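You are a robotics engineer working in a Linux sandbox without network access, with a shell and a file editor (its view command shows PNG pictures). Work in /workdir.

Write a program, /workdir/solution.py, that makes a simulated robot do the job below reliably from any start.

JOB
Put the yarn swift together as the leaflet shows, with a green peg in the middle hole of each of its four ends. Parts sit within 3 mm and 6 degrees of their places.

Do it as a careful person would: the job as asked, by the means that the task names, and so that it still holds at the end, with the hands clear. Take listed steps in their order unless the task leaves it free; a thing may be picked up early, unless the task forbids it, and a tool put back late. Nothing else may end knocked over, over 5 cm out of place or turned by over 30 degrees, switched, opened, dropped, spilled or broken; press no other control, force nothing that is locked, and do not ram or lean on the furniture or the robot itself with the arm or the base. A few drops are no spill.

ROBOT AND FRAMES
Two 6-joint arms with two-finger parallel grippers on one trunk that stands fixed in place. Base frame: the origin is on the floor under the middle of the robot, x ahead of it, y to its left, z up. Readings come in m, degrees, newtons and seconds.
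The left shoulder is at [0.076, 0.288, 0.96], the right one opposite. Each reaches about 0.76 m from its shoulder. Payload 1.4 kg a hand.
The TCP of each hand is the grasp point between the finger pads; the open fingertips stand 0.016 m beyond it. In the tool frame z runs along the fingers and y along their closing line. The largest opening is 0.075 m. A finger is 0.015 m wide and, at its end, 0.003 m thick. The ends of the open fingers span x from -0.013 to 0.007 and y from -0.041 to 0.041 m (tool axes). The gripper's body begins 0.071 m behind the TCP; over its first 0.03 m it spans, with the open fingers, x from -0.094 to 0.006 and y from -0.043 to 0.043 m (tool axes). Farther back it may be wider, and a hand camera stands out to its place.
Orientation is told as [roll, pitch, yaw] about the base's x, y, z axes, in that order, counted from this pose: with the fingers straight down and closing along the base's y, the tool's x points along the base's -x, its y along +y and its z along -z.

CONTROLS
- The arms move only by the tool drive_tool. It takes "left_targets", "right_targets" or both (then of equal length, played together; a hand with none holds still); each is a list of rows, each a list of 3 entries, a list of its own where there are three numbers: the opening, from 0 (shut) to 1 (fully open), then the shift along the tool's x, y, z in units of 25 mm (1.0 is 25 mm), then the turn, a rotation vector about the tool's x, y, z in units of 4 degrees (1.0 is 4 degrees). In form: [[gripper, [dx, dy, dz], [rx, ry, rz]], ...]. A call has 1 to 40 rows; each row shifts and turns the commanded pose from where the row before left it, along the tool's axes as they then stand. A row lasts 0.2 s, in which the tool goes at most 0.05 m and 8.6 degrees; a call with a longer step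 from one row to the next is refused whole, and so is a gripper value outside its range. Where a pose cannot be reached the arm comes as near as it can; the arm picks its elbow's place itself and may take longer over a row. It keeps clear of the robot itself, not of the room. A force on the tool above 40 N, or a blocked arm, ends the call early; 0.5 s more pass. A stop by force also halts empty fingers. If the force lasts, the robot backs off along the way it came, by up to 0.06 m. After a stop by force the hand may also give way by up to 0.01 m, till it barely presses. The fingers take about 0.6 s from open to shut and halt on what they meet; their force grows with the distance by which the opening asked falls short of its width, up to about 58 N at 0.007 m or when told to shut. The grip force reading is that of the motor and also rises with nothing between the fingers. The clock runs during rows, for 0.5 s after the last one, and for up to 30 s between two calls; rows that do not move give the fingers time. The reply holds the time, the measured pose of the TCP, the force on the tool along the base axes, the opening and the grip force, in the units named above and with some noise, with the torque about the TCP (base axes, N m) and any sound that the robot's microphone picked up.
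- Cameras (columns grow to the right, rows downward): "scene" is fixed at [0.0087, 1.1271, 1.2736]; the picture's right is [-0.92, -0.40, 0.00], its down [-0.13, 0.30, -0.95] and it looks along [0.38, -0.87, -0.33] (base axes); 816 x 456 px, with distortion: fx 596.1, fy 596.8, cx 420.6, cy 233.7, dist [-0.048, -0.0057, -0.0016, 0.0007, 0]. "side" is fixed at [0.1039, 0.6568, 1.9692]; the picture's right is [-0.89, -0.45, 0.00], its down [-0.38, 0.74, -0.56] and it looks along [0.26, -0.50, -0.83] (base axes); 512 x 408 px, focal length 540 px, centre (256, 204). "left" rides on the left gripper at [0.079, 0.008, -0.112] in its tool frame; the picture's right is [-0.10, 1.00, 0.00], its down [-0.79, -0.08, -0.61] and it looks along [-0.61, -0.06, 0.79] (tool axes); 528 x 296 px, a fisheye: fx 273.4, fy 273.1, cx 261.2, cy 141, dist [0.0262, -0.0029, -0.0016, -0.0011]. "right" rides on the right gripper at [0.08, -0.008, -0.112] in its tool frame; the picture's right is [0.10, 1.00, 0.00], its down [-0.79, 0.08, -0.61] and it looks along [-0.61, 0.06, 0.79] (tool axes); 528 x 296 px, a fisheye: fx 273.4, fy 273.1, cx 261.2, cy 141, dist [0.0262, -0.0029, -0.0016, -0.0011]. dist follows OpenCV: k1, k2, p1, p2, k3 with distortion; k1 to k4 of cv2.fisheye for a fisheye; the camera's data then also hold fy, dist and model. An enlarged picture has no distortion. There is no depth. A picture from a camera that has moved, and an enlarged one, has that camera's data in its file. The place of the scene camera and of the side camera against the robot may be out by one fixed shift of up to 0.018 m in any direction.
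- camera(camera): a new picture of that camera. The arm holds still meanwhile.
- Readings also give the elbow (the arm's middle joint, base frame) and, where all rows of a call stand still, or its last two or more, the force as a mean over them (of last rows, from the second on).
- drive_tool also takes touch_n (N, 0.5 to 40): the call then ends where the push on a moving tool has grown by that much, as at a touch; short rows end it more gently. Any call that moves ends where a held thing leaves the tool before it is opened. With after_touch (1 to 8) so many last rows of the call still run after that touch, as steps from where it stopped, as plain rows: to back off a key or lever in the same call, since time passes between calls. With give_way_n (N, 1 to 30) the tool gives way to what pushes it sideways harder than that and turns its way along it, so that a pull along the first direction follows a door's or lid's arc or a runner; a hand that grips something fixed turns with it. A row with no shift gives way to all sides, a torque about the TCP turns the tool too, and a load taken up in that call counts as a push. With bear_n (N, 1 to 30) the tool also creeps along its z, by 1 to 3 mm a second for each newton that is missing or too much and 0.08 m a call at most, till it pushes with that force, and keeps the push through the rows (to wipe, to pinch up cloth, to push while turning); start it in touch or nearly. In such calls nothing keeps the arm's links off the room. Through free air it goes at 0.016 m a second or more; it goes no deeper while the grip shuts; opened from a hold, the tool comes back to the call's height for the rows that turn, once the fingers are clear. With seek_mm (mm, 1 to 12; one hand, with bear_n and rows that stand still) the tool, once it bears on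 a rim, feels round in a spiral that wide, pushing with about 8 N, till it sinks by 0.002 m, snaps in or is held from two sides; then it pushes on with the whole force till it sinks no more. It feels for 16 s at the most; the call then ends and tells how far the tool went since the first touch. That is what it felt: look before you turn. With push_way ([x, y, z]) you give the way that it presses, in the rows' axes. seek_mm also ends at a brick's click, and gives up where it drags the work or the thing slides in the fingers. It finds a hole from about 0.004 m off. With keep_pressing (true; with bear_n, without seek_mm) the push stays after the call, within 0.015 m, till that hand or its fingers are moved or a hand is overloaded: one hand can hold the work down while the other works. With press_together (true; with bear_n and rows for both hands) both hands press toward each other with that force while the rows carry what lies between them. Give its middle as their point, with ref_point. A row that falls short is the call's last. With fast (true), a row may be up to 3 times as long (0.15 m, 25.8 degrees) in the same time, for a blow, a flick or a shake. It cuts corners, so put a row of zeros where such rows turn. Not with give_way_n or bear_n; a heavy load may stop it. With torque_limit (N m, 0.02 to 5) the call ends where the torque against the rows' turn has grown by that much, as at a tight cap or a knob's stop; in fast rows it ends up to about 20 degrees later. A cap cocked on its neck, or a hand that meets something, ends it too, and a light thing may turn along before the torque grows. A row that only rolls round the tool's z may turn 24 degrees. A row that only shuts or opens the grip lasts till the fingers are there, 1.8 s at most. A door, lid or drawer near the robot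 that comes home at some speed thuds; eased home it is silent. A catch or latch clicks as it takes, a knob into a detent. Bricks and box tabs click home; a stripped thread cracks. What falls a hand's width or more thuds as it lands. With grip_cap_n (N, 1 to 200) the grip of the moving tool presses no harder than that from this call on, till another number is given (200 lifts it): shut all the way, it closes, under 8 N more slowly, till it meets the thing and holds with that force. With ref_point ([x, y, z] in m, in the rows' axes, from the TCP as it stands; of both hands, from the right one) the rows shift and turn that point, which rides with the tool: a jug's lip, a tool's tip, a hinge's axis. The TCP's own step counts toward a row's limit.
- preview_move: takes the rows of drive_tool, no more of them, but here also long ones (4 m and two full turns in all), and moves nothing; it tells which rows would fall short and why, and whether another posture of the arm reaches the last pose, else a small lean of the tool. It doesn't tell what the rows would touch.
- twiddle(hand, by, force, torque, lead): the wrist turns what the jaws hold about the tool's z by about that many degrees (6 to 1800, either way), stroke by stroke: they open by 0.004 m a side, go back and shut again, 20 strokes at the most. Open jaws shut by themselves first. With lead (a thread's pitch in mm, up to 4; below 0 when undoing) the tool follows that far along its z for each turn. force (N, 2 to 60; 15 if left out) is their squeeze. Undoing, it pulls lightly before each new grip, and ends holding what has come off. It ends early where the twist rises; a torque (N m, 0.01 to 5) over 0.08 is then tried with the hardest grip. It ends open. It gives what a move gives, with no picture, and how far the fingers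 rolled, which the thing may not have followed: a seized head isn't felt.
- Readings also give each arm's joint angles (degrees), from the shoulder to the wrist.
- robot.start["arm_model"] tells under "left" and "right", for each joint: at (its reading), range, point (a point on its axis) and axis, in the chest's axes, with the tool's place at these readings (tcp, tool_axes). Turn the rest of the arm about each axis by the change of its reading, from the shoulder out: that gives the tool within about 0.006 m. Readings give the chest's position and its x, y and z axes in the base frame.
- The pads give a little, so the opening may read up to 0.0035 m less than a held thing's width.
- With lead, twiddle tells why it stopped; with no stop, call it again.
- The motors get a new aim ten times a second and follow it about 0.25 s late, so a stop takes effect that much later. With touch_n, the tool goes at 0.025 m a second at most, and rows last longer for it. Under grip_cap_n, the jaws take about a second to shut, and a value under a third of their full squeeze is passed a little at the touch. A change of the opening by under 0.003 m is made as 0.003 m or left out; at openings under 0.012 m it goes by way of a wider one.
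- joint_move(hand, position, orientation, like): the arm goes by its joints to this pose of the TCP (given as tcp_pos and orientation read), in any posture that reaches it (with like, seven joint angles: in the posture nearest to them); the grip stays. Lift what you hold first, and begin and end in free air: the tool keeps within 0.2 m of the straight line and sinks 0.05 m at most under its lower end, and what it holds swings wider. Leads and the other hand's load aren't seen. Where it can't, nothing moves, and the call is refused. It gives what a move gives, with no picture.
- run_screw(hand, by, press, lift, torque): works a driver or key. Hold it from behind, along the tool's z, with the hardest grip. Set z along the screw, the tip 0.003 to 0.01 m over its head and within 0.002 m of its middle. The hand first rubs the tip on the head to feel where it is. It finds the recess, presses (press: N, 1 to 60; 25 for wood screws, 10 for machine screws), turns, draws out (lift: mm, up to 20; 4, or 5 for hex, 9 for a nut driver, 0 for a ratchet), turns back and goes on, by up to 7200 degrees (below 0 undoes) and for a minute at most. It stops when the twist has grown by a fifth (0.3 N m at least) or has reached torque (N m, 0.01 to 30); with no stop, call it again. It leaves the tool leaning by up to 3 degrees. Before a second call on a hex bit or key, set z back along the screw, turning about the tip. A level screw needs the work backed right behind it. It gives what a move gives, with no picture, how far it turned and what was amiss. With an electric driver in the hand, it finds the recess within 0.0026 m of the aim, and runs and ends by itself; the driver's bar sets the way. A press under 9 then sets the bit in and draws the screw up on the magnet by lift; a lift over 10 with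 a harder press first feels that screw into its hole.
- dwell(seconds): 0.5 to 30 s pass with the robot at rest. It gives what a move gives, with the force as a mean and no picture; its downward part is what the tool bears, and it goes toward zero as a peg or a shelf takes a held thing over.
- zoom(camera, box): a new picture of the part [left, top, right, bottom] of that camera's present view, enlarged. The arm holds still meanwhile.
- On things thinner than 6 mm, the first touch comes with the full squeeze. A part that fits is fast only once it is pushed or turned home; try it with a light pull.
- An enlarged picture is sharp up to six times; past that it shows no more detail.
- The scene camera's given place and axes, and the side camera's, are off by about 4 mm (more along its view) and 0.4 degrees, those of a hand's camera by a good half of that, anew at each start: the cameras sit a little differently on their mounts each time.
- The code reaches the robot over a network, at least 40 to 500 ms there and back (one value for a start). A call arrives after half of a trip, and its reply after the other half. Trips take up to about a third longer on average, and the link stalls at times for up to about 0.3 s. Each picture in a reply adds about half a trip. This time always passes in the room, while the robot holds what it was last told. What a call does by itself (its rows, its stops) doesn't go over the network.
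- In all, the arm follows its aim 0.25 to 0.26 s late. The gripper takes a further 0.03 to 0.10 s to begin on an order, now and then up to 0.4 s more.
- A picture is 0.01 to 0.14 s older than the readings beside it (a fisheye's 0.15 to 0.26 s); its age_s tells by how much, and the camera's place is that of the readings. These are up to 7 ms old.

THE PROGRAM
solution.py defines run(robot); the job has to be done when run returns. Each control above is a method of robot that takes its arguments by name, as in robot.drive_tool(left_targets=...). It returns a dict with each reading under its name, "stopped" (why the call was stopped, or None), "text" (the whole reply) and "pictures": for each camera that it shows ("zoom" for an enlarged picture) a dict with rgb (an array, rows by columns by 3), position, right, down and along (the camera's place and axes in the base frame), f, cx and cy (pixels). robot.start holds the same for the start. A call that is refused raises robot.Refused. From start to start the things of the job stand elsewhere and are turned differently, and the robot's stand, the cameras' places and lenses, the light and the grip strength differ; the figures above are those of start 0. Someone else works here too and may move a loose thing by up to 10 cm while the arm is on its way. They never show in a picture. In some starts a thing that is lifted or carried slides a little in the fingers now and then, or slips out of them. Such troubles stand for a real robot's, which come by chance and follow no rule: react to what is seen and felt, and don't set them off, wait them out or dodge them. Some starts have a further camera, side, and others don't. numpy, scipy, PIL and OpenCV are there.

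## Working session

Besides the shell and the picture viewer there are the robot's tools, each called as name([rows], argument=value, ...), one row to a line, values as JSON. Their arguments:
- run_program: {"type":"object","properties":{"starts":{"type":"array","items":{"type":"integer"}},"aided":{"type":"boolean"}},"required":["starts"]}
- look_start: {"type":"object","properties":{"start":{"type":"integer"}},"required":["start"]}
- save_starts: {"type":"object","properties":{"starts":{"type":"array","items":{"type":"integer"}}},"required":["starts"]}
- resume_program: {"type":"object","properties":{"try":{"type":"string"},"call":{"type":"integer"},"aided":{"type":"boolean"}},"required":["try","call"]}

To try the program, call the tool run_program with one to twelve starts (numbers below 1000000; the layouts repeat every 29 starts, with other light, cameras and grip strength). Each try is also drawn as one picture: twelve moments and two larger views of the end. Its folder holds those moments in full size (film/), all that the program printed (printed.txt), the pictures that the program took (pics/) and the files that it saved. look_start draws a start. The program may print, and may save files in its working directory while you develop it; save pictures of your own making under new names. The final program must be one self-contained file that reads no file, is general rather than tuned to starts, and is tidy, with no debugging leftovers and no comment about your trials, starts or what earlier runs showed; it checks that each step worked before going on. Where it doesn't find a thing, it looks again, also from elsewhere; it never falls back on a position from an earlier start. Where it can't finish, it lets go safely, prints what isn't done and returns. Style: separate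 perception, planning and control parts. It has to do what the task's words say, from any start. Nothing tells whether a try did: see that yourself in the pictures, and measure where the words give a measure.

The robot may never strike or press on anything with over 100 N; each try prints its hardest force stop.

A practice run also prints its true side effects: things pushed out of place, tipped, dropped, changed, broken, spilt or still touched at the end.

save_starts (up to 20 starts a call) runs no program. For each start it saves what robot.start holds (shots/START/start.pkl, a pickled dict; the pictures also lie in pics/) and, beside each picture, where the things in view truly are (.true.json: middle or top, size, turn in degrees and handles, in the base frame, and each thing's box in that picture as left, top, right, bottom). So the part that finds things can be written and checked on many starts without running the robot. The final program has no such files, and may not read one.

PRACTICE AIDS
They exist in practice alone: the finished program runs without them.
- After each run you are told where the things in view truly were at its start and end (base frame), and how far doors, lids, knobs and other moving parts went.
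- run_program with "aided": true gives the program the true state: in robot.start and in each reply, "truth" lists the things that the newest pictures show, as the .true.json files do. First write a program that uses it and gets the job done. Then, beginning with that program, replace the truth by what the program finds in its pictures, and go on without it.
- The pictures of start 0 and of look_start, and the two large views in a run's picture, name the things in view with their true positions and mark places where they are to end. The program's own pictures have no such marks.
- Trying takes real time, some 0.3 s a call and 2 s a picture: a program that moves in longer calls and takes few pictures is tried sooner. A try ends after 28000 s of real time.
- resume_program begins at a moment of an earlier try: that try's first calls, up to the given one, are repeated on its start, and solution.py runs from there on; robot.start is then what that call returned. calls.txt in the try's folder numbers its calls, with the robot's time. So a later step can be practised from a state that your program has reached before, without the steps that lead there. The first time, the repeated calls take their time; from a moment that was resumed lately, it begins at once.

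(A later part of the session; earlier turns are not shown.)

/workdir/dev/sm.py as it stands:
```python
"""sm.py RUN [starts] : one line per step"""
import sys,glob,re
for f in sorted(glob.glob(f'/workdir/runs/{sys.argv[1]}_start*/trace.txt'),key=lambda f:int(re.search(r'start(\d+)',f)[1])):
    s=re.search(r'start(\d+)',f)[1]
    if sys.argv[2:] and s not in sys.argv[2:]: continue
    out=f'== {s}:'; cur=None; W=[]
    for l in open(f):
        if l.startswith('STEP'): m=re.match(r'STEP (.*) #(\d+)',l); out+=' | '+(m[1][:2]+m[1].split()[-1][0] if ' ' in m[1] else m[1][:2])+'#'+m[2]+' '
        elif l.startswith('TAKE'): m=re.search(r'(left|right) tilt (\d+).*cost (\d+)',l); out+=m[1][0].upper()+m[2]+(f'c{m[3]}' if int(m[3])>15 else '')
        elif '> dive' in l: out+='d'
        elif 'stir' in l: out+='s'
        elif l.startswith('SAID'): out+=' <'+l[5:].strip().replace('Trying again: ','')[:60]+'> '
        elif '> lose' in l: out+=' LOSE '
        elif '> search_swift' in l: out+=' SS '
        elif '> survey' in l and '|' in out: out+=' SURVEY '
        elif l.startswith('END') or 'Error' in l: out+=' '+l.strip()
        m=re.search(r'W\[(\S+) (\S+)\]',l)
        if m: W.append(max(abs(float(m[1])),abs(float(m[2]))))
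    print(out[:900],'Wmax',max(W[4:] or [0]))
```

```bash
cd /workdir; cat dev/tr.sh; sed -n '/^STEP disc/,/^STEP lower/p' runs/034_start3/trace.txt | cut -c1-170 | grep -v nudge
```

```text
#!/bin/sh
# tr.sh START [from-pattern] : newest trace of a start
f=$(ls -d /workdir/runs/*_start$1 | tail -1)/trace.txt
sed -n "/${2:-.}/,\$p" $f | grep -v -E "^ +(nudge|jaw)" | cut -c1-${3:-150}
STEP disc #71 seat [0.466 0.031 0.764] yaw 0 errors [-0.2 -0.1 -0.1 1.0 1.0 8.7][2 7 -1] [-0.0 -0.3 -0.1 0.1 0.2 -0.3][3 -1 1]
TAKE disc #71 t=118.0 right tilt 47 x-11 spins 345 15 cost 19 at [0.650 -0.145 0.752]
     jaw 66 -> 66.0
  #75 r di99 W[4 0] grasp[-2.4 -5.2 60.5][-0.3 0.1 0.4]
  #77 r di88 W[4 0] grasp[-0.1 -0.5 21.6][-0.2 0.5 0.0]
  #79 r di70 W[3 -0] grasp[1.4 1.6 0.2][0.2 -0.1 -0.0]
     jaw 0 -> 46.5
  #82 r di68 W[2 -1] h20.6 m[221.8 -124.8] l0.9 t0.0
   > set_down [540.0 130.0 746.0]
  #84 r ba91 ft98 di76 W[0 1] h12.0 m[92.9 74.5] l2.6 t0.0
  #86 r ba99 ft99 di76 W[1 -1] h-14.3 m[98.6 74.8] l5.7 t0.0 hand[-2.2 0.5 0.9][0.6 3.9 0.0]
  #88 r ft77 di96 W[-1 1] h-15.3 m[99.7 74.7] l2.3 t0.0
  #90 r ba99 ft96 di67 W[-0 -1] h-15.7 m[98.7 77.0] l7.5 t0.0 hand[-0.8 0.3 2.0][-0.2 -4.7 0.0]
  #92 r ba99 ft99 di81 W[1 -2] h-15.0 m[97.6 78.4] l2.5 t0.0
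  #94 r ba99 ft99 di69 W[-0 -0] h-16.7 m[98.5 78.5] l4.8 t0.0 hand[-2.2 0.0 1.1][0.5 3.5 0.0]
   > let_go
     jaw 66 -> 65.5
  #97 r ba99 ft95 di82 W[1 -0] h-17.6 m[102.6 78.0] l0.2 t0.0
TAKE disc #97 t=165.3 left tilt 15 x-5 spins 330 315 cost 20 at [0.546 0.133 0.746]
     jaw 66 -> 66.3
  #101 l ba88 ft82 W[0 0]
   > lose disc [545.6 133.8 746.4]
SAID Trying again: the disc is not where it was.
   > recover
   > search disc
  #105 l ba93 ft95 lo96 up98 di83 W[1 1] grasp[-205.5 94.3 286.6][-1.7 -9.8 -18.7]
      di[0.586 0.095 0.746]y-0l0.1
TAKE disc #105 t=187.1 left tilt 28 x-8 spins 315 315 cost 27 at [0.586 0.095 0.746]
     jaw 66 -> 66.3
  #108 l ba97 ft65 di98 W[1 1] grasp[0.7 -0.8 63.0][0.3 0.2 0.2]
  #110 l ba93 di99 W[1 2] grasp[0.2 -0.6 21.7][0.0 0.0 -0.2]
  #112 l ba85 di89 W[1 2] grasp[-0.5 -0.5 0.7][0.0 0.2 -0.2]
     jaw 0 -> 46.5
  #115 l ba83 di99 W[1 1] h14.6 m[39.1 126.5] l0.9 t0.0
  #117 l ba93 ft97 di99 W[0 -0] h61.9 m[-3.7 -39.2] l0.5 t0.0
  #119 l ba91 ft99 di94 W[1 2] h55.0 m[1.2 -3.0] l0.2 t0.0
  #121 l ba94 ft99 di96 W[1 2] h46.9 m[0.3 -0.3] l0.1 t0.0
   > dive [0.0 0.0]
  #123 l ba95 ft93 di96 W[1 2] h36.9 m[-0.6 0.0] l0.4 t0.0
  #125 l ba92 ft95 di95 W[1 1] h30.4 m[-0.2 0.0] l0.5 t0.0
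   > sink
  #127 l ba87 ft99 di97 W[1 1] h8.1 m[-0.2 0.2] l0.3 t0.0
    press 4
  #130 l ba78 ft91 di96 W[1 0] h0.2 m[0.4 -0.2] l0.3 t0.0
   > let_go
     jaw 66 -> 65.5
  #133 l ba88 ft94 di99 W[0 0] h1.2 m[-0.4 -0.1] l0.4 t0.0
STEP lower arm #133 seat [0.466 0.032 0.779] yaw 0 errors [-0.3 -0.0 -0.0 0.9 1.1 8.7][4 7 -1] [0.0 0.8 0.2 -0.9 0.3 0.4][3 -4 6]
```

```bash
cd /workdir; sed -n '/^STEP disc/,/^STEP lower/p' runs/034_start5/trace.txt | cut -c1-170 | head -70; sed -n '/^STEP base/,/^STEP cross/p' runs/034_start5/trace.txt | cut -c1-170 | grep -v nudge
```

```text
STEP disc #93 seat [0.434 -0.061 0.764] yaw 15 errors [0.1 0.4 -0.4 2.8 -0.7 1.3][13 4 -2] [0.2 0.0 -0.3 0.4 -0.7 3.8][-0 4 0]
   > drag disc [-71.9 89.7 -0.0][60.0]
     jaw 0 -> 0.0
  #97 r di99
     nudge err[0.9 0.3 0.8] lag[-0.2 0.1 -0.6] F[2 0 -1] w0.0
  #99 r di93
     nudge err[0.2 -1.1 -0.5] lag[-0.7 -0.2 -0.7] F[-2 0 0] w0.0
  #101 r di65
     nudge err[-1.6 0.4 -3.3] lag[-0.6 0.6 -0.2] F[2 0 0] w0.0
     nudge err[2.8 -1.4 7.3] lag[1.0 0.2 3.1] F[-1 -0 -0] w0.0
     nudge err[2.7 -1.0 6.6] lag[1.0 0.2 3.1] F[1 -0 -0] w0.0
     jaw 75 -> 75.1
   > lose disc [685.8 -352.9 746.2]
   > search disc
  #108 r p199 p299 di88
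      di[0.696 -0.364 0.746]y0l0.1
TAKE disc #108 t=200.3 right tilt 47 x-11 spins 0 15 cost 15 at [0.696 -0.364 0.746]
     jaw 66 -> 66.1
  #111 r di97 grasp[1.9 2.9 65.2][0.0 -0.1 0.0]
     nudge err[-0.6 -2.4 -0.1] lag[-0.5 -1.6 0.5] F[0 -0 0] w66.1
  #113 r di88 grasp[-0.1 -1.9 21.7][0.1 0.0 -0.2]
     nudge err[-0.6 -0.7 0.8] lag[0.2 0.5 0.6] F[1 -1 0] w66.1
  #115 r di69 grasp[-2.4 -1.9 0.1][0.1 -0.2 -0.1]
     nudge err[0.2 -0.5 -1.3] lag[0.6 0.7 0.1] F[-6 0 1] w66.1
  #117 r di68 grasp[0.3 -1.2 -1.0][-0.1 -0.4 -0.0]
     jaw 0 -> 45.5
  #120 r di64 h14.4 m[261.8 -301.4] l0.6 t0.0
   > set_down [540.0 -190.0 746.0]
  #122 r ft82 ba99 di71 h14.1 m[70.0 -153.8] l0.4 t0.0
     nudge err[2.7 0.0 0.4] lag[4.3 1.4 2.3] F[-1 -1 0] w45.5
  #124 r ft96 di74 h-13.3 m[72.5 -153.6] l0.2 t0.0
     nudge err[1.8 -0.4 2.0] lag[1.7 1.0 1.8] F[0 0 0] w45.5
  #126 r ft99 di87 h-17.6 m[71.0 -153.7] l1.4 t0.0
   > let_go
     jaw 66 -> 66.4
  #129 r ft99 ba99 di89 h-17.9 m[71.7 -154.1] l0.2 t0.0
TAKE disc #129 t=236.1 right tilt 15 x-5 spins 0 315 cost 20 at [0.541 -0.191 0.746]
     jaw 66 -> 66.4
  #132 r ft61 ba88 di86 grasp[0.1 -2.0 63.1][0.2 -0.4 0.0]
     nudge err[-0.1 -0.0 0.6] lag[-0.1 0.4 0.7] F[-1 -1 0] w66.4
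  #134 r ft92 ba90 di82 grasp[0.3 -0.2 22.7][0.2 0.1 0.2]
     nudge err[-0.2 1.0 1.1] lag[-0.2 0.1 0.1] F[-0 -0 0] w66.4
  #136 r ft99 ba99 di80 grasp[0.1 1.6 1.0][0.1 0.2 -0.2]
     jaw 0 -> 45.5
  #139 r ft70 ba97 di93 h18.0 m[71.7 -152.3] l0.4 t0.0
  #141 r ft87 ba75 di99 h62.6 m[-2.9 36.3] l0.8 t0.0
     nudge err[0.3 1.7 -0.7] lag[0.8 2.0 2.1] F[-0 0 -0] w45.5
  #143 r ft91 ba87 di96 h53.7 m[2.5 2.4] l0.3 t0.0
     nudge err[0.5 -0.8 1.4] lag[0.4 0.5 2.6] F[1 1 0] w45.5
  #145 r ft95 ba92 di99 h47.9 m[-0.3 -0.6] l0.3 t0.0
   > dive [0.0 0.0]
     nudge err[-0.6 0.6 0.0] lag[0.1 1.2 1.4] F[0 0 1] w45.5
  #147 r ft98 ba91 di99 h38.0 m[-0.6 -0.2] l0.1 t0.0
     nudge err[0.0 -0.3 1.1] lag[0.1 1.2 1.4] F[-0 -1 0] w45.5
  #149 r ft93 ba92 di93 h33.9 m[0.2 0.0] l0.0 t0.0
   > sink
     nudge err[-0.1 0.2 1.9] lag[0.1 1.2 1.4] F[0 -0 1] w45.5
  #151 r ft90 ba95 di85 h13.8 m[-0.1 0.1] l0.2 t0.0
     nudge err[0.1 -0.2 3.1] lag[0.1 1.2 1.4] F[-0 0 2] w45.5
    press 4
  #154 r ft95 ba94 di79 W[-1 2] h0.7 m[-0.0 -0.3] l0.3 t0.0
   > let_go
     jaw 66 -> 66.4
  #157 r ft92 ba89 di95 W[-1 2] h1.3 m[-0.3 -0.2] l0.2 t0.0
STEP lower arm #157 seat [0.432 -0.060 0.779] yaw 15 errors [0.0 0.4 -0.4 2.8 -0.7 1.2][13 5 -2] [0.2 0.3 -0.3 0.2 -0.9 3.5][-1 4 -1]
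STEP base #21 seat [0.435 -0.060 0.749] yaw 15 errors [-0.0 -0.1 0.1 2.6 -1.0 1.2][12 5 -0] [0.0 -0.1 -0.2 0.4 -0.9 3.6][2 6 0]
TAKE base #21 t=52.3 right tilt 15 x-48 spins 0 0 cost 1 at [0.485 -0.215 0.749]
     jaw 52 -> 51.9
  #24 r p199 p396 W[2 3]
   > lose base [485.3 -214.7 749.3]
SAID Trying again: the base is not where it was.
   > recover
   > search base
  #28 r p199 p296 p396 p494 W[2 3]
      
  #30 r p197 p296 p398 p480 ba97 W[2 3] grasp[-145.4 -200.2 255.9][9.3 -21.2 47.4]
      ba[0.500 -0.154 0.749]y3l0.0
TAKE base #30 t=71.8 right tilt 15 x-48 spins 0 0 cost 1 at [0.500 -0.154 0.749]
     jaw 52 -> 51.9
  #33 r p199 ba99 W[2 3] grasp[-0.4 -0.4 66.8][0.1 0.3 0.3]
  #35 r ba97 W[2 4] grasp[0.4 0.1 24.4][0.1 0.3 -0.2]
  #37 r ba99 W[2 3] grasp[-0.7 0.7 1.2][-0.0 -0.1 -0.3]
     jaw 0 -> 33.3
  #40 r ba98 W[2 3] h31.7 m[54.5 -97.2] l1.2 t12.5
   > set_down [435.0 -60.0 749.0]
  #42 r ba98 W[2 4] h22.6 m[-4.7 -0.8] l1.6 t0.1
  #44 r ba94 W[1 4] h3.9 m[-2.6 0.3] l0.3 t0.2
  #46 r ba94 W[3 3] h0.6 m[1.3 -0.5] l0.2 t0.2
   > let_go
     jaw 52 -> 52.5
  #49 r ba99 W[3 3] h0.8 m[1.2 -0.8] l0.4 t0.2
STEP cross foot #49 seat [0.436 -0.060 0.749] yaw 105 errors [-0.0 -0.1 0.1 2.6 -1.0 1.2][12 5 -0] [0.0 0.0 -0.3 0.4 -0.7 3.8][1 6 -0]
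```

run_program(starts=[14,15,16,17,30,32,33,34,36,37,40,42], aided=true)

```text
start 14: the program ran to its end; ended at 951 s after 521 calls; force stops 0; side effects: swift peg on the floor; picture: runs/035_start14/film.png
truly, at the start (base frame, m): swift base middle [0.497, 0.041, 0.77], turned -12.0 degrees; dark cross foot middle [0.495, 0.349, 0.763], turned 2.0 degrees; bearing disc middle [0.669, -0.235, 0.752], turned -48.0 degrees; swift arm middle [0.492, 0.429, 0.763], turned 2.0 degrees; swift arm middle [0.489, 0.509, 0.763], turned 2.0 degrees; green yarn peg middle [0.41, -0.138, 0.798], turned -92.0 degrees; green yarn peg middle [0.407, -0.238, 0.798], turned -92.0 degrees; green yarn peg middle [0.51, -0.141, 0.798], turned -92.0 degrees; green yarn peg middle [0.507, -0.241, 0.798], turned -92.0 degrees; swift peg board middle [0.508, -0.201, 0.752], turned -92.0 degrees; swift bar board middle [0.492, 0.429, 0.747], turned -88.0 degrees; closet door middle [0.377, -0.616, 1.056], slid to 0.88 (shut 0.0, open 0.88)
truly, at the end (base frame, m): swift base middle [0.44, 0.089, 0.77], turned 3.0 degrees; dark cross foot middle [0.44, 0.089, 0.749], turned -87.0 degrees; bearing disc middle [0.44, 0.089, 0.764], turned 3.0 degrees; swift arm middle [0.44, 0.089, 0.779], turned -45.0 degrees; swift arm middle [0.44, 0.089, 0.779], turned -135.0 degrees; green yarn peg middle [0.514, 0.164, 0.822], turned -56.0 degrees; green yarn peg middle [0.538, -0.022, 0.748], turned 155.0 degrees; green yarn peg middle [-0.033, 0.402, 0.008], turned 39.0 degrees; green yarn peg middle [0.42, -0.034, 0.748], turned 52.0 degrees; closet door middle [0.377, -0.616, 1.056], slid to 0.88 (shut 0.0, open 0.88); swift bar board middle [0.492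, 0.429, 0.747], turned -88.0 degrees; swift peg board middle [0.506, -0.201, 0.752], turned -92.0 degrees
truly, parts that move: closet door slides from 0 (shut) to 880 (open) mm: 880 at the start, 880 to 880 on the way, 880 at the end
Trying again: the third peg is not where it was.
Trying again: the third peg is not where it was.
Trying again: the third peg is not where it was.
Trying again: the third peg is not where it was.
Trying again: the third peg is not where it was.
Trying again: the third peg is not where it was.
Trying again: the third peg is not where it was.
Trying again: the third peg is not where it was.
Trying again: the third peg is not where it was.
Trying again: the third peg is not where it was.
Trying again: the third peg is not where it was.
Trying again: the third peg is not where it was.
Not finished: the third peg does not sit in its place.

start 15: the program ran to its end; ended at 464 s after 304 calls; force stops 0; side effects: none; picture: runs/035_start15/film.png
truly, at the start (base frame, m): swift base middle [0.457, 0.047, 0.77], turned 34.0 degrees; dark cross foot middle [0.448, 0.243, 0.763], turned 5.0 degrees; bearing disc middle [0.66, -0.242, 0.746], turned 127.0 degrees; swift arm middle [0.417, 0.33, 0.763], turned 11.0 degrees; swift arm middle [0.433, 0.403, 0.763], turned 5.0 degrees; green yarn peg middle [0.355, -0.255, 0.798], turned -90.0 degrees; green yarn peg middle [0.355, -0.355, 0.798], turned -90.0 degrees; green yarn peg middle [0.455, -0.255, 0.798], turned -90.0 degrees; green yarn peg middle [0.455, -0.355, 0.798], turned -90.0 degrees; closet door middle [0.327, -0.716, 1.056], slid to 0.88 (shut 0.0, open 0.88); swift bar board middle [0.441, 0.323, 0.747], turned -85.0 degrees; swift peg board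 middle [0.455, -0.315, 0.752], turned -90.0 degrees
truly, at the end (base frame, m): swift base middle [0.401, -0.017, 0.77], turned 16.0 degrees; dark cross foot middle [0.401, -0.017, 0.749], turned -74.0 degrees; bearing disc middle [0.401, -0.017, 0.764], turned -172.0 degrees; swift arm middle [0.402, -0.017, 0.779], turned 15.0 degrees; swift arm middle [0.402, -0.017, 0.779], turned -74.0 degrees; green yarn peg middle [0.373, 0.084, 0.822], turned -18.0 degrees; green yarn peg middle [0.301, -0.044, 0.822], turned -28.0 degrees; green yarn peg middle [0.503, 0.011, 0.822], turned -54.0 degrees; green yarn peg middle [0.431, -0.118, 0.822], turned -50.0 degrees; swift bar board middle [0.441, 0.323, 0.747], turned -85.0 degrees; swift peg board middle [0.454, -0.315, 0.752], turned -90.0 degrees; closet door middle [0.327, -0.716, 1.056], slid to 0.88 (shut 0.0, open 0.88)
truly, parts that move: closet door slides from 0 (shut) to 880 (open) mm: 880 at the start, 880 to 880 on the way, 880 at the end
The yarn swift is together.

start 16: the program ran to its end; ended at 585 s after 378 calls; force stops 0; side effects: none; picture: runs/035_start16/film.png
truly, at the start (base frame, m): swift base middle [0.466, 0.01, 0.77], turned -158.0 degrees; dark cross foot middle [0.402, 0.288, 0.763], turned 5.0 degrees; bearing disc middle [0.549, -0.11, 0.746], turned 18.0 degrees; swift arm middle [0.503, 0.375, 0.762], turned -1.0 degrees; swift arm middle [0.389, 0.448, 0.763], turned 5.0 degrees; green yarn peg middle [0.305, -0.205, 0.798], turned -90.0 degrees; green yarn peg middle [0.305, -0.305, 0.798], turned -90.0 degrees; green yarn peg middle [0.405, -0.205, 0.798], turned -90.0 degrees; green yarn peg middle [0.405, -0.305, 0.798], turned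 -90.0 degrees; swift peg board middle [0.405, -0.265, 0.752], turned -90.0 degrees; swift bar board middle [0.396, 0.368, 0.747], turned -85.0 degrees; yarn swift leaflet middle [0.756, 0.045, 0.873], turned -98.0 degrees
truly, at the end (base frame, m): swift base middle [0.35, 0.008, 0.77], turned -89.0 degrees; dark cross foot middle [0.35, 0.007, 0.749], turned 1.0 degrees; bearing disc middle [0.351, 0.008, 0.764], turned 20.0 degrees; swift arm middle [0.351, 0.007, 0.779], turned -89.0 degrees; swift arm middle [0.351, 0.007, 0.779], turned 1.0 degrees; green yarn peg middle [0.348, 0.112, 0.822], turned -117.0 degrees; green yarn peg middle [0.456, 0.009, 0.822], turned -122.0 degrees; green yarn peg middle [0.246, 0.006, 0.822], turned -44.0 degrees; green yarn peg middle [0.353, -0.097, 0.822], turned -56.0 degrees; swift bar board middle [0.396, 0.368, 0.747], turned -85.0 degrees; swift peg board middle [0.403, -0.266, 0.752], turned -90.0 degrees; closet door middle [0.277, -0.666, 1.056], slid to 0.88 (shut 0.0, open 0.88)
truly, parts that move: closet door slides from 0 (shut) to 880 (open) mm: 880 at the start, 880 to 880 on the way, 880 at the end
Trying again: the left hand was stopped (stopped in row 9 (left hand): the held thing left the tool; the commanded pose is now the measured one).
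The yarn swift is together.

start 17: the program ran to its end; ended at 672 s after 359 calls; force stops 0; side effects: none; picture: runs/035_start17/film.png
truly, at the start (base frame, m): swift base middle [0.598, 0.077, 0.77], turned -75.0 degrees; dark cross foot middle [0.528, 0.355, 0.763], turned 14.0 degrees; bearing disc middle [0.655, -0.209, 0.752], turned 101.0 degrees; swift arm middle [0.508, 0.433, 0.763], turned 14.0 degrees; swift arm middle [0.488, 0.51, 0.763], turned 14.0 degrees; green yarn peg middle [0.396, -0.145, 0.798], turned -93.0 degrees; green yarn peg middle [0.39, -0.245, 0.798], turned -93.0 degrees; green yarn peg middle [0.496, -0.151, 0.798], turned -93.0 degrees; green yarn peg middle [0.49, -0.251, 0.798], turned -93.0 degrees; closet door middle [0.377, -0.616, 1.056], slid to 0.88 (shut 0.0, open 0.88); swift bar board middle [0.508, 0.433, 0.747], turned -76.0 degrees; swift peg board middle [0.492, -0.211, 0.752], turned -93.0 degrees
truly, at the end (base frame, m): swift base middle [0.45, 0.061, 0.77], turned 0.0 degrees; dark cross foot middle [0.45, 0.061, 0.749], turned -90.0 degrees; bearing disc middle [0.451, 0.06, 0.764], turned -136.0 degrees; swift arm middle [0.451, 0.061, 0.779], turned -1.0 degrees; swift arm middle [0.451, 0.061, 0.779], turned -90.0 degrees; green yarn peg middle [0.556, 0.06, 0.822], turned -60.0 degrees; green yarn peg middle [0.346, 0.062, 0.822], turned -62.0 degrees; green yarn peg middle [0.451, 0.166, 0.822], turned -14.0 degrees; green yarn peg middle [0.45, -0.044, 0.822], turned -56.0 degrees; closet door middle [0.377, -0.616, 1.056], slid to 0.88 (shut 0.0, open 0.88); swift peg board middle [0.49, -0.211, 0.752], turned -93.0 degrees; swift bar board middle [0.508,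 0.433, 0.747], turned -76.0 degrees
truly, parts that move: closet door slides from 0 (shut) to 880 (open) mm: 880 at the start, 880 to 880 on the way, 880 at the end
The yarn swift is together.

start 30: the program ran to its end; ended at 525 s after 311 calls; force stops 0; side effects: none; picture: runs/035_start30/film.png
truly, at the start (base frame, m): swift base middle [0.441, -0.059, 0.77], turned 149.0 degrees; dark cross foot middle [0.459, 0.229, 0.763], turned 2.0 degrees; bearing disc middle [0.55, -0.354, 0.752], turned -74.0 degrees; swift arm middle [0.539, 0.32, 0.763], turned 6.0 degrees; swift arm middle [0.453, 0.388, 0.763], turned 2.0 degrees; green yarn peg middle [0.354, -0.231, 0.798], turned -98.0 degrees; green yarn peg middle [0.34, -0.33, 0.798], turned -98.0 degrees; green yarn peg middle [0.453, -0.245, 0.798], turned -98.0 degrees; green yarn peg middle [0.439, -0.344, 0.798], turned -98.0 degrees; swift peg board middle [0.444, -0.305, 0.752], turned -98.0 degrees; swift bar board middle [0.456, 0.309, 0.747], turned -88.0 degrees
truly, at the end (base frame, m): swift base middle [0.399, -0.022, 0.77], turned 103.0 degrees; dark cross foot middle [0.399, -0.022, 0.749], turned 13.0 degrees; bearing disc middle [0.399, -0.022, 0.764], turned -41.0 degrees; swift arm middle [0.399, -0.022, 0.779], turned -77.0 degrees; swift arm middle [0.399, -0.022, 0.779], turned 13.0 degrees; green yarn peg middle [0.375, 0.08, 0.822], turned -64.0 degrees; green yarn peg middle [0.297, -0.046, 0.822], turned -37.0 degrees; green yarn peg middle [0.501, 0.002, 0.822], turned -64.0 degrees; green yarn peg middle [0.423, -0.125, 0.822], turned -58.0 degrees; swift peg board middle [0.443, -0.305, 0.752], turned -98.0 degrees; swift bar board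 middle [0.456, 0.309, 0.747], turned -88.0 degrees; closet door middle [0.327, -0.716, 1.056], slid to 0.88 (shut 0.0, open 0.88)
truly, parts that move: closet door slides from 0 (shut) to 880 (open) mm: 880 at the start, 880 to 880 on the way, 880 at the end
The yarn swift is together.

start 32: the program ran to its end; ended at 507 s after 372 calls; force stops 0; side effects: none; picture: runs/035_start32/film.png
truly, at the start (base frame, m): swift base middle [0.546, 0.168, 0.77], turned 5.0 degrees; dark cross foot middle [0.529, 0.28, 0.763], turned 5.0 degrees; bearing disc middle [0.647, -0.143, 0.752], turned -78.0 degrees; swift arm middle [0.522, 0.36, 0.763], turned 5.0 degrees; swift arm middle [0.514, 0.44, 0.763], turned 5.0 degrees; green yarn peg middle [0.406, -0.197, 0.798], turned -80.0 degrees; green yarn peg middle [0.423, -0.295, 0.798], turned -80.0 degrees; green yarn peg middle [0.505, -0.18, 0.798], turned -80.0 degrees; green yarn peg middle [0.522, -0.278, 0.798], turned -80.0 degrees; swift peg board middle [0.515, -0.239, 0.752], turned -80.0 degrees; swift bar board middle [0.522, 0.36, 0.747], turned -85.0 degrees
truly, at the end (base frame, m): swift base middle [0.472, 0.028, 0.77], turned 1.0 degrees; dark cross foot middle [0.472, 0.028, 0.749], turned -89.0 degrees; bearing disc middle [0.472, 0.028, 0.764], turned -29.0 degrees; swift arm middle [0.472, 0.028, 0.779], turned 1.0 degrees; swift arm middle [0.472, 0.028, 0.779], turned -89.0 degrees; green yarn peg middle [0.577, 0.03, 0.822], turned -56.0 degrees; green yarn peg middle [0.474, -0.077, 0.822], turned -50.0 degrees; green yarn peg middle [0.47, 0.133, 0.822], turned 0.0 degrees; green yarn peg middle [0.367, 0.026, 0.822], turned -30.0 degrees; closet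 door middle [0.377, -0.666, 1.056], slid to 0.88 (shut 0.0, open 0.88); swift bar board middle [0.522, 0.36, 0.747], turned -85.0 degrees; swift peg board middle [0.513, -0.239, 0.752], turned -80.0 degrees
truly, parts that move: closet door slides from 0 (shut) to 880 (open) mm: 880 at the start, 880 to 880 on the way, 880 at the end
The yarn swift is together.

start 33: the program ran to its end; ended at 505 s after 378 calls; force stops 0; side effects: none; picture: runs/035_start33/film.png
truly, at the start (base frame, m): swift base middle [0.535, 0.044, 0.77], turned 62.0 degrees; dark cross foot middle [0.581, 0.25, 0.763], turned 6.0 degrees; bearing disc middle [0.692, -0.359, 0.752], turned -99.0 degrees; swift arm middle [0.572, 0.329, 0.763], turned 6.0 degrees; swift arm middle [0.563, 0.409, 0.763], turned 6.0 degrees; green yarn peg middle [0.448, -0.261, 0.798], turned -89.0 degrees; green yarn peg middle [0.45, -0.361, 0.798], turned -89.0 degrees; green yarn peg middle [0.548, -0.26, 0.798], turned -89.0 degrees; green yarn peg middle [0.55, -0.36, 0.798], turned -89.0 degrees; closet door middle [0.427, -0.716, 1.056], slid to 0.88 (shut 0.0, open 0.88); swift bar board middle [0.572, 0.329, 0.747], turned -84.0 degrees; swift peg board middle [0.549, -0.32, 0.752], turned -89.0 degrees
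truly, at the end (base frame, m): swift base middle [0.51, -0.046, 0.77], turned 0.0 degrees; dark cross foot middle [0.509, -0.046, 0.749], turned -90.0 degrees; bearing disc middle [0.51, -0.046, 0.764], turned -88.0 degrees; swift arm middle [0.51, -0.046, 0.779], turned 0.0 degrees; swift arm middle [0.51, -0.046, 0.779], turned -90.0 degrees; green yarn peg middle [0.615, -0.046, 0.822], turned -71.0 degrees; green yarn peg middle [0.509, -0.151, 0.822], turned -64.0 degrees; green yarn peg middle [0.51, 0.059, 0.822], turned -24.0 degrees; green yarn peg middle [0.405, -0.046, 0.822], turned -44.0 degrees; swift peg board middle [0.547, -0.32, 0.752], turned -89.0 degrees; closet door middle [0.427, -0.716, 1.056], slid to 0.88 (shut 0.0, open 0.88); swift bar board middle [0.572, 0.329, 0.747], turned -84.0 degrees
truly, parts that move: closet door slides from 0 (shut) to 880 (open) mm: 880 at the start, 880 to 880 on the way, 880 at the end
Trying again: the left hand was stopped (stopped in row 7 (left hand): the held thing left the tool; the commanded pose is now the measured one).
The yarn swift is together.

start 34: the program ran to its end; ended at 1012 s after 570 calls; force stops 0; side effects: swift peg on the floor; picture: runs/035_start34/film.png
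truly, at the start (base frame, m): swift base middle [0.483, -0.217, 0.77], turned -175.0 degrees; dark cross foot middle [0.481, 0.141, 0.763], turned -7.0 degrees; bearing disc middle [0.761, -0.443, 0.746], turned 76.0 degrees; swift arm middle [0.491, 0.221, 0.763], turned -7.0 degrees; swift arm middle [0.5, 0.3, 0.763], turned -7.0 degrees; green yarn peg middle [0.396, -0.332, 0.798], turned -93.0 degrees; green yarn peg middle [0.39, -0.432, 0.798], turned -93.0 degrees; green yarn peg middle [0.496, -0.337, 0.798], turned -93.0 degrees; green yarn peg middle [0.49, -0.437, 0.798], turned -93.0 degrees; swift peg board middle [0.493, -0.397, 0.752], turned -93.0 degrees; swift bar board middle [0.491, 0.221, 0.747], turned -97.0 degrees
truly, at the end (base frame, m): swift base middle [0.435, -0.061, 0.77], turned -166.0 degrees; dark cross foot middle [0.435, -0.061, 0.749], turned -76.0 degrees; bearing disc middle [0.435, -0.061, 0.764], turned 103.0 degrees; swift arm middle [0.435, -0.061, 0.779], turned 106.0 degrees; swift arm middle [0.435, -0.061, 0.779], turned 15.0 degrees; green yarn peg middle [0.334, -0.088, 0.822], turned 4.0 degrees; green yarn peg middle [0.086, -0.375, 0.008], turned -48.0 degrees; green yarn peg middle [0.442, 0.067, 0.748], turned -125.0 degrees; green yarn peg middle [0.464, -0.161, 0.822], turned -12.0 degrees; swift peg board middle [0.491, -0.397, 0.752], turned -93.0 degrees; swift bar board middle [0.491, 0.221, 0.747], turned -97.0 degrees
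truly, parts that move: closet door slides from 0 (shut) to 880 (open) mm: 880 at the start, 880 to 880 on the way, 880 at the end
Trying again: the base is not where it was.
Trying again: the swift is not where it was.
Not finished: could not find the third peg.

start 36: the program ran to its end; ended at 471 s after 339 calls; force stops 0; side effects: none; picture: runs/035_start36/film.png
truly, at the start (base frame, m): swift base middle [0.494, 0.075, 0.77], turned 46.0 degrees; dark cross foot middle [0.4, 0.28, 0.763], turned 5.0 degrees; bearing disc middle [0.521, -0.293, 0.752], turned 179.0 degrees; swift arm middle [0.393, 0.36, 0.763], turned 5.0 degrees; swift arm middle [0.385, 0.44, 0.763], turned 5.0 degrees; green yarn peg middle [0.315, -0.208, 0.798], turned -87.0 degrees; green yarn peg middle [0.32, -0.308, 0.798], turned -87.0 degrees; green yarn peg middle [0.415, -0.203, 0.798], turned -87.0 degrees; green yarn peg middle [0.42, -0.303, 0.798], turned -87.0 degrees; closet door middle [0.277, -0.666, 1.056], slid to 0.88 (shut 0.0, open 0.88); swift bar board middle [0.393, 0.36, 0.747], turned -85.0 degrees; swift peg board middle [0.418, -0.263, 0.752], turned -87.0 degrees
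truly, at the end (base frame, m): swift base middle [0.361, 0.011, 0.77], turned 30.0 degrees; dark cross foot middle [0.361, 0.011, 0.749], turned -59.0 degrees; bearing disc middle [0.361, 0.011, 0.764], turned 122.0 degrees; swift arm middle [0.361, 0.011, 0.779], turned 30.0 degrees; swift arm middle [0.361, 0.011, 0.779], turned -60.0 degrees; green yarn peg middle [0.451, 0.064, 0.822], turned -66.0 degrees; green yarn peg middle [0.414, -0.08, 0.822], turned -8.0 degrees; green yarn peg middle [0.308, 0.101, 0.822], turned -45.0 degrees; green yarn peg middle [0.27, -0.042, 0.822], turned -34.0 degrees; swift bar board middle [0.393, 0.36, 0.747], turned -85.0 degrees; closet door middle [0.277, -0.666, 1.056], slid to 0.88 (shut 0.0, open 0.88); swift peg board middle [0.417, -0.262, 0.752], turned -87.0 degrees
truly, parts that move: closet door slides from 0 (shut) to 880 (open) mm: 880 at the start, 880 to 880 on the way, 880 at the end
The yarn swift is together.

start 37: the program ran to its end; ended at 537 s after 316 calls; force stops 0; side effects: none; picture: runs/035_start37/film.png
truly, at the start (base frame, m): swift base middle [0.379, 0.008, 0.77], turned 123.0 degrees; dark cross foot middle [0.405, 0.315, 0.763], turned -7.0 degrees; bearing disc middle [0.521, -0.159, 0.752], turned 141.0 degrees; swift arm middle [0.415, 0.395, 0.763], turned -7.0 degrees; swift arm middle [0.424, 0.474, 0.763], turned -7.0 degrees; green yarn peg middle [0.312, -0.198, 0.798], turned -95.0 degrees; green yarn peg middle [0.303, -0.297, 0.798], turned -95.0 degrees; green yarn peg middle [0.411, -0.207, 0.798], turned -95.0 degrees; green yarn peg middle [0.402, -0.306, 0.798], turned -95.0 degrees; swift peg board middle [0.406, -0.266, 0.752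], turned -95.0 degrees; swift bar board middle [0.415, 0.395, 0.747], turned -97.0 degrees
truly, at the end (base frame, m): swift base middle [0.38, 0.009, 0.77], turned 123.0 degrees; dark cross foot middle [0.38, 0.009, 0.749], turned 33.0 degrees; bearing disc middle [0.38, 0.009, 0.764], turned -125.0 degrees; swift arm middle [0.381, 0.009, 0.779], turned -56.0 degrees; swift arm middle [0.381, 0.009, 0.779], turned 33.0 degrees; green yarn peg middle [0.322, 0.096, 0.822], turned -56.0 degrees; green yarn peg middle [0.439, -0.078, 0.822], turned -136.0 degrees; green yarn peg middle [0.468, 0.066, 0.822], turned -67.0 degrees; green yarn peg middle [0.292, -0.049, 0.822], turned -53.0 degrees; swift bar board middle [0.415, 0.395, 0.747], turned -97.0 degrees; swift peg board middle [0.405, -0.267, 0.752], turned -95.0 degrees; closet door middle [0.277, -0.666, 1.056], slid to 0.88 (shut 0.0, open 0.88)
truly, parts that move: closet door slides from 0 (shut) to 880 (open) mm: 880 at the start, 880 to 880 on the way, 880 at the end
The yarn swift is together.

start 40: the program ran to its end; ended at 579 s after 414 calls; force stops 0; side effects: none; picture: runs/035_start40/film.png
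truly, at the start (base frame, m): swift base middle [0.575, -0.043, 0.77], turned -118.0 degrees; dark cross foot middle [0.569, 0.204, 0.763], turned 4.0 degrees; bearing disc middle [0.775, -0.391, 0.746], turned 41.0 degrees; swift arm middle [0.563, 0.283, 0.763], turned 4.0 degrees; swift arm middle [0.558, 0.363, 0.763], turned 4.0 degrees; green yarn peg middle [0.442, -0.311, 0.798], turned -92.0 degrees; green yarn peg middle [0.439, -0.411, 0.798], turned -92.0 degrees; green yarn peg middle [0.542, -0.315, 0.798], turned -92.0 degrees; green yarn peg middle [0.539, -0.415, 0.798], turned -92.0 degrees; closet door middle [0.427, -0.766, 1.056], slid to 0.88 (shut 0.0, open 0.88); swift bar board middle [0.563, 0.283, 0.747], turned -86.0 degrees; swift peg board middle [0.54, -0.375, 0.752], turned -92.0 degrees
truly, at the end (base frame, m): swift base middle [0.501, -0.037, 0.77], turned -162.0 degrees; dark cross foot middle [0.501, -0.037, 0.749], turned -72.0 degrees; bearing disc middle [0.501, -0.037, 0.764], turned 113.0 degrees; swift arm middle [0.501, -0.037, 0.779], turned 17.0 degrees; swift arm middle [0.501, -0.037, 0.779], turned -72.0 degrees; green yarn peg middle [0.469, 0.063, 0.822], turned -61.0 degrees; green yarn peg middle [0.401, -0.068, 0.822], turned -41.0 degrees; green yarn peg middle [0.625, -0.111, 0.748], turned 9.0 degrees; green yarn peg middle [0.533, -0.137, 0.822], turned -56.0 degrees; swift peg board middle [0.538, -0.376, 0.752], turned -92.0 degrees; swift bar board middle [0.563, 0.283, 0.747], turned -86.0 degrees
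truly, parts that move: closet door slides from 0 (shut) to 880 (open) mm: 880 at the start, 880 to 880 on the way, 880 at the end
Not finished: the third peg is out of reach.

start 42: the program ran to its end; ended at 995 s after 660 calls; force stops 0; side effects: swift peg is still touched; picture: runs/035_start42/film.png
truly, at the start (base frame, m): swift base middle [0.446, 0.01, 0.77], turned 0.0 degrees; dark cross foot middle [0.488, 0.238, 0.763], turned 2.0 degrees; bearing disc middle [0.609, -0.168, 0.749], turned -88.0 degrees; swift arm middle [0.469, 0.337, 0.763], turned -173.0 degrees; swift arm middle [0.483, 0.398, 0.763], turned 2.0 degrees; green yarn peg middle [0.417, -0.242, 0.798], turned -93.0 degrees; green yarn peg middle [0.412, -0.342, 0.798], turned -93.0 degrees; green yarn peg middle [0.517, -0.247, 0.798], turned -93.0 degrees; green yarn peg middle [0.512, -0.347, 0.798], turned -93.0 degrees; swift peg board middle [0.514, -0.307, 0.752], turned -93.0 degrees; swift bar board middle [0.486, 0.318, 0.747], turned -88.0 degrees
truly, at the end (base frame, m): swift base middle [0.457, 0.012, 0.77], turned 3.0 degrees; dark cross foot middle [0.457, 0.012, 0.749], turned -87.0 degrees; bearing disc middle [0.458, 0.012, 0.764], turned -18.0 degrees; swift arm middle [0.458, 0.012, 0.779], turned -84.0 degrees; swift arm middle [0.458, 0.012, 0.779], turned 6.0 degrees; green yarn peg middle [0.233, 0.017, 0.054], turned -175.0 degrees; green yarn peg middle [0.406, -0.052, 0.748], turned -142.0 degrees; green yarn peg middle [0.371, -0.101, 0.748], turned 39.0 degrees; green yarn peg middle [0.097, 0.021, 0.148], turned 13.0 degrees; swift bar board middle [0.486, 0.318, 0.747], turned -89.0 degrees; swift peg board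 middle [0.513, -0.307, 0.752], turned -93.0 degrees; closet door middle [0.377, -0.716, 1.056], slid to 0.88 (shut 0.0, open 0.88)
truly, parts that move: closet door slides from 0 (shut) to 880 (open) mm: 880 at the start, 880 to 880 on the way, 880 at the end
Trying again: the swift is not where it was.
Trying again: the swift is not where it was.
Trying again: the fourth peg is not where it was.
Trying again: the fourth peg is not where it was.
Trying again: the fourth peg is not where it was.
Trying again: the hand did not get to the fourth peg.
Trying again: the hand did not get to the fourth peg.
Trying again: the fourth peg is not where it was.
Trying again: the hand did not get to the fourth peg.
Trying again: the hand did not get to the fourth peg.
Trying again: the fingers did not close on the fourth peg.
Trying again: the hand did not get to the fourth peg.
Not finished: the fourth peg does not sit in its place.
```

```bash
cd /workdir; python3 dev/sm.py 035 | cut -c1-700
```

```text
== 14: | ba#18 L15 | crf#41 L15d | di#69 R42L15c19d | loa#125 L15d | upa#159 L15d | fop#185 L35 | sep#228 R20 | thp#267 R42c25 | fip#306 R20 LOSE  | thp#355 L65c151 LOSE  <the third peg is not where it was.> L35 LOSE  <the third peg is not where it was.> L35 LOSE  <the third peg is not where it was.> L35 LOSE  <the third peg is not where it was.> L35 LOSE  <the third peg is not where it was.> L35 LOSE  <the third peg is not where it was.>  SURVEY L70c149 LOSE  <the third peg is not where it was.> L35 LOSE  <the third peg is not where it was.>  SURVEY L70c145 LOSE  <the third peg is not where it was.>  SURVEY L70c146 LOSE  <the third peg is not where it was.>  SURVEY L70c149 LOSE  <the third 
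== 15: | ba#15 R15 | crf#34 L15d | di#60 R28c52d | loa#91 L15d | upa#117 L15d | fip#143 R20 | sep#182 R28 | fop#219 R10 | thp#256 R20 <The yarn swift is together.>  END real 745s cpu 51s calls 304 Wmax 4.0
== 16: | ba#12 R15 | crf#39 L15d | di#89 R22c21d | loa#130 L15 <the left hand was stopped (stopped in row 9 (left hand): the>  LOSE L15d | upa#179 L15d | fip#211 R20 | thp#250 R10 | sep#290 R20 | fop#330 R10 <The yarn swift is together.>  END real 894s cpu 72s calls 378 Wmax 6.0
== 17: | ba#15 L35c16 | crf#35 L15ds | di#72 R47c138R5c105L15c19d | loa#146 L15d | upa#172 L15d | sep#200 R42 | thp#244 L35 | fop#280 R20 | fip#315 R20 <The yarn swift is together.>  END real 961s cpu 76s calls 359 Wmax 5.0
== 30: | ba#12 L15 | crf#35 L15d | di#69 R15c20d | loa#98 L15d | upa#124 L15d | fop#150 R20 | fip#189 R28 | sep#227 R10 | thp#263 R20 <The yarn swift is together.>  END real 777s cpu 55s calls 311 Wmax 7.0
== 32: | ba#15 L15 | crf#37 L25ds | di#80 R42c18R28c30d | loa#136 L15ds | upa#173 L25d | fip#203 R42 | sep#239 L42 | fop#287 R20 | thp#328 R20 <The yarn swift is together.>  END real 879s cpu 71s calls 372 Wmax 7.0
== 33: | ba#21 R25 | crf#42 L35d | di#77 R47c24R22c21d | loa#133 L25d | upa#176 L35 <the left hand was stopped (stopped in row 7 (left hand): the>  LOSE L35d | fop#219 R35 | sep#261 R42 | thp#300 R20 | fip#336 R20 <The yarn swift is together.>  END real 777s cpu 63s calls 378 Wmax 4.0
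== 34: | ba#21 R15 LOSE  <the base is not where it was.> R15 | crf#47 L15d | di#82  LOSE  LOSE R42R15c20d | loa#164 L25d | upa#192 L15d | fip#220 R20 | thp#265 R28 | fop#306 R10 | sep#342 R20 <the swift is not where it was.>  SS  LOSE  LOSE  | fip#438  SURVEY  <Not finished: could not find the third peg.>  END real 1368s cpu 130s calls 570 Wmax 25.0
== 36: | ba#12 R25 | crf#32 L15d | di#69 R15c22d | loa#102 L15d | upa#128 L15ds | sep#163 R20 | fip#203 L35 | thp#243 R20 | fop#284 R20 <The yarn swift is together.>  END real 769s cpu 61s calls 339 Wmax 6.0
== 37: | ba#12  | crf#12 L15d | di#44 R15c20d | loa#81 L15ds | upa#112 L15d | sep#138 R20 | fop#176 R28 | fip#219 R20 | thp#259 R20 <The yarn swift is together.>  END real 872s cpu 56s calls 316 Wmax 4.0
== 40: | ba#21 R25 | crf#42 L25d | di#70  LOSE R47c35R22c21d | loa#141 L25d | upa#180 L25d | sep#208 R35 | thp#246 R42 | fip#313 R20 | fop#361 R20 LOSE  | thp#411  <Not finished: the third peg is out of reach.>  END real 969s cpu 76s calls 414 Wmax 4.0
== 42: | ba#12  | crf#12 L15d | di#42 R28c23d | loa#71 L15d | upa#97 L25d | fop#129 R35 | sep#169 R20 | thp#211 R35 <the swift is not where it was.>  SS  <the swift is not where it was.>  SS  | fip#303 R20 LOSE  LOSE  | fop#366 R70c51 LOSE  <the fourth peg is not where it was.> L70c160 LOSE  <the fourth peg is not where it was.> R70c42 LOSE R65c159 LOSE  <the fourth peg is not where it was.> R65c170 <the hand did not get to the fourth peg.> R58c153 <the hand did not get to the fourth peg.> R65c172 LOSE  <the fourth peg is not where it was.> R65c148 <the hand did not get to the fourth peg.> R80c147 <the hand did not get to the fourth peg.> R65c158 <the fingers did not close on the fourth peg.
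```

```bash
cd /workdir; sed -n '/^STEP .* peg/,$p' runs/035_start40/trace.txt | cut -c1-170 | grep -v -E "^ +(nudge|jaw)" | tail -75
```

```text
  #290 r p383 lo99 W[-2 -0] h17.7 m[0.1 0.1] l0.9 t0.0 above16.0
  #292 r p382 lo99 W[-2 1] h17.8 m[-0.2 -0.1] l1.0 t0.0 above16.6 spin-1.0
  #294 r p384 lo99 W[-2 -1] h17.8 m[0.1 -0.2] l0.4 t0.0 above17.0 spin-1.2
  #296 r p381 lo99 W[-2 -0] h17.9 m[-0.1 -0.1] l1.5 t0.0 above15.5 spin-1.3
  #298 r p384 lo99 W[-2 0] h17.8 m[0.1 -0.1] l1.6 t0.0 above15.2 spin-1.2
  #300 r p384 lo99 W[-3 0] h17.7 m[0.2 0.1] l0.8 t0.0 above18.2
  #302 r p382 lo99 W[-2 -0] h16.8 m[-1.0 -0.1] l0.9 t0.0 above15.0
  #304 r p398 lo96 W[-1 1] h10.5 m[-0.0 0.1] l1.1 t0.0 above11.0
  #306 r p397 lo98 W[-1 -1] h9.9 m[-0.1 0.2] l0.3 t0.0 above10.5
  #308 r p397 lo99 W[-1 -1] h6.3 m[-0.1 -0.2] l0.5 t0.0 above6.8
  #310 r p396 lo99 W[-1 -1] h2.0 m[0.2 -0.1] l0.4 t0.0 above2.5
   > let_go
  #313 r p398 lo93 W[-1 0] h0.7 m[-0.7 -0.1] l0.2 t0.0
STEP first peg #313 seat [0.397 -0.060 0.788] yaw 15 errors [0.1 0.5 0.1 3.5 -1.4 -0.2][17 7 1] [-0.3 0.4 0.1 -0.8 0.4 0.9][-1 -1 -0]
TAKE first peg #313 t=437.9 right tilt 20 x0 spins 345 15 cost 0 at [0.437 -0.413 0.764]
  #316 r p199 p489 W[-1 -1] grasp[-1.3 5.0 102.8][1.0 -0.3 0.2]
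  #318 r p198 p499 W[-1 -2] grasp[-1.6 -1.6 61.2][0.2 0.3 -0.3]
  #320 r p196 p499 W[-1 -1] grasp[1.9 -1.4 1.9][-0.3 0.3 0.2]
  #322 r p198 p499 W[-1 -1] grasp[-0.5 0.2 -0.6][0.0 -0.1 0.1]
  #325 r p197 W[-1 -1] h12.2 m[119.3 -335.0] l1.1 t0.0 above11.7
  #327 r p198 p299 lo87 up98 ba56 ft99 W[-0 1] h116.0 m[-2.5 -0.6] l0.2 t0.0 above116.5
   > plug_in
  #328 r p195 p298 lo98 up99 ft99 W[-0 0] h115.8 m[-2.4 -0.0] l0.4 t0.0 above116.4
  #330 r p199 lo99 up99 ft99 W[-0 0] h42.7 m[0.2 0.1] l0.7 t0.0 above43.2
  #332 r p198 lo99 up99 ft99 W[0 -0] h19.3 m[-1.3 2.3] l0.5 t0.0 above19.6
  #334 r p196 lo99 up99 ft99 W[1 -0] h19.9 m[-0.4 -0.3] l0.3 t0.0 above20.4
  #336 r p196 lo99 up99 ft99 W[-1 1] h17.1 m[2.2 -0.3] l0.4 t0.0 above17.1
  #338 r p198 lo99 up99 ft99 W[-0 0] h17.4 m[-0.9 0.3] l0.1 t0.0 above17.8
  #340 r p199 lo99 up96 ba60 ft99 W[-1 1] h16.0 m[0.6 0.3] l0.2 t0.0 above16.3
  #342 r p197 lo99 up94 ba63 ft99 W[-0 0] h16.1 m[0.5 0.2] l0.1 t0.0 above16.2
  #344 r p199 lo99 up97 ft99 W[-1 1] h15.9 m[0.4 0.2] l0.2 t0.0 above15.5
  #346 r p198 lo99 up97 ba79 ft99 W[-1 1] h15.9 m[0.3 0.3] l0.9 t0.0 above14.3
  #348 r p199 lo97 up93 ft98 W[-0 1] h12.6 m[-0.0 0.0] l1.6 t0.0 above14.1 spin-1.3
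  #350 r p199 lo99 up80 ba61 ft99 W[-1 0] h11.2 m[-0.1 0.2] l2.2 t0.0 above11.0 spin-5.0
  #352 r p196 lo97 up88 ba96 ft99 W[-1 2] h7.7 m[0.2 0.1] l1.0 t0.0 above8.0 spin-1.4
  #354 r p198 lo99 up85 ft94 W[-1 -0] h3.2 m[-0.1 -0.2] l0.3 t0.0 above3.4 spin-3.2
  #356 r p199 lo99 up88 ba60 ft97 W[-0 -1] h3.5 m[0.0 -0.3] l0.2 t0.0 above3.9 spin-2.2
  #358 r p199 lo99 up89 ba79 ft97 W[-0 -1] h0.1 m[-0.3 -0.1] l0.3 t0.0 above-0.6 spin-1.3
   > let_go
  #361 r p199 lo88 up98 ft95 W[-1 -0] h0.0 m[0.0 -0.0] l0.6 t0.0 spin-1.1
STEP fourth peg #361 seat [0.529 -0.138 0.788] yaw 106 errors [0.1 0.5 0.1 3.5 -1.4 -0.2][17 7 1] [-0.4 0.3 0.3 -0.9 0.4 1.0][-0 -1 -0]
TAKE fourth peg #361 t=497.3 right tilt 20 x0 spins 345 270 cost 1 at [0.536 -0.417 0.764]
  #364 r p495 W[-2 -3] grasp[0.9 3.2 104.3][0.8 -0.3 0.3] spin-1.1
  #366 r p494 W[-2 -3] grasp[-1.7 -0.6 62.2][0.2 -0.1 0.1] spin-1.1
  #368 r p499 W[-2 -2] grasp[0.7 -1.7 1.5][-0.3 0.1 -0.2] spin-1.1
  #370 r p499 W[-1 -2] grasp[-0.6 -0.5 0.5][0.1 -0.0 -0.0] spin-1.1
  #373 r p497 W[-1 -2] h12.8 m[79.7 -267.7] l0.5 t0.0 above12.4 spin-1.1
  #375 r p299 lo99 up99 ft73 p499 W[-0 -0] h116.6 m[-0.7 -1.5] l0.4 t0.0 above116.3 spin-1.2
   > plug_in
  #376 r lo99 p499 W[-0 -1] h116.1 m[-1.6 -1.4] l0.2 t0.0 above116.1
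  #377 r p299 lo99 up99 ft83 p499 W[-1 -0] h116.5 m[-0.7 -1.5] l0.5 t0.0 above116.2 spin-1.2
  #379 r lo99 up99 ba99 p498 W[-0 -0] h44.7 m[-0.1 1.7] l0.5 t0.0 above44.5 spin-1.3
  #381 r lo99 up99 ba98 p498 W[-0 -1] h29.0 m[3.0 1.3] l1.1 t0.0 above28.9 spin-1.3
  #383 r lo99 up99 ba99 ft99 p491 W[-0 -1] h19.0 m[-0.6 -0.5] l0.1 t0.0 above18.9 spin-1.3
  #385 r lo99 up99 ba99 ft99 p495 W[-0 -1] h18.7 m[-0.5 -0.6] l0.1 t0.0 above18.7 spin-1.3
  #387 r lo99 up99 ba99 ft99 p495 W[-1 -0] h16.7 m[0.5 -0.5] l0.1 t0.0 above16.8 spin-1.3
  #389 r lo99 up99 ba99 ft99 p498 W[-0 -0] h15.4 m[0.1 -0.3] l0.2 t0.0 above15.4
  #391 r lo99 up99 ba99 ft99 p497 W[-0 -1] h14.7 m[0.0 -0.2] l0.3 t0.0 above14.8
  #393 r lo99 up99 ba99 ft99 p498 W[0 -2] h12.4 m[-0.2 0.1] l0.1 t0.0 above12.5
  #395 r lo99 up99 ba99 ft99 p495 W[0 -2] h8.0 m[-0.3 0.0] l0.2 t0.0 above8.2
  #397 r lo98 up99 ba99 ft99 p499 W[0 -1] h6.2 m[0.1 -0.1] l0.4 t0.0 above6.5
  #399 r lo99 up99 ba99 ft99 p495 W[-1 -1] h2.4 m[-0.2 -0.1] l0.2 t0.0 above2.7
  #401 r lo99 up99 ba99 ft99 p472 W[-1 -1] h1.6 m[-0.4 -0.1] l0.2 t0.0 above1.9
   > let_go
  #404 r lo96 up98 ft92 p497 W[0 -1] h0.0 m[0.0 -0.1] l0.4 t0.0
  #407 r p199 p299 lo86 up96 ba65 ft92 p499 W[0 -1] h0.7 m[-0.6 -0.1] l0.5 t0.0
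  #409 r p199 p299 lo97 up94 ba87 ft73 p499 W[1 -4] h0.9 m[-0.6 -0.0] l1.1 t0.0
  #411 r p199 p299 lo99 up99 ba95 ft99 p499 W[0 -2] h1.0 m[-0.6 -0.2] l1.0 t0.0
   > lose third peg [601.6 -7.9 788.0]
STEP third peg #411 seat [0.602 -0.009 0.788] yaw 17 errors [0.1 0.5 0.1 3.4 -1.4 -0.2][17 7 1] [-0.3 0.1 0.5 -0.8 0.4 1.0][-1 -0 -1]
   > search third peg
  #413 r p199 p297 lo81 up97 ft75 p498 p390 W[0 -2]
      p3[0.617 -0.082 0.750]y100l88.2
SAID Not finished: the third peg is out of reach.
END real 969s cpu 76s calls 414
```

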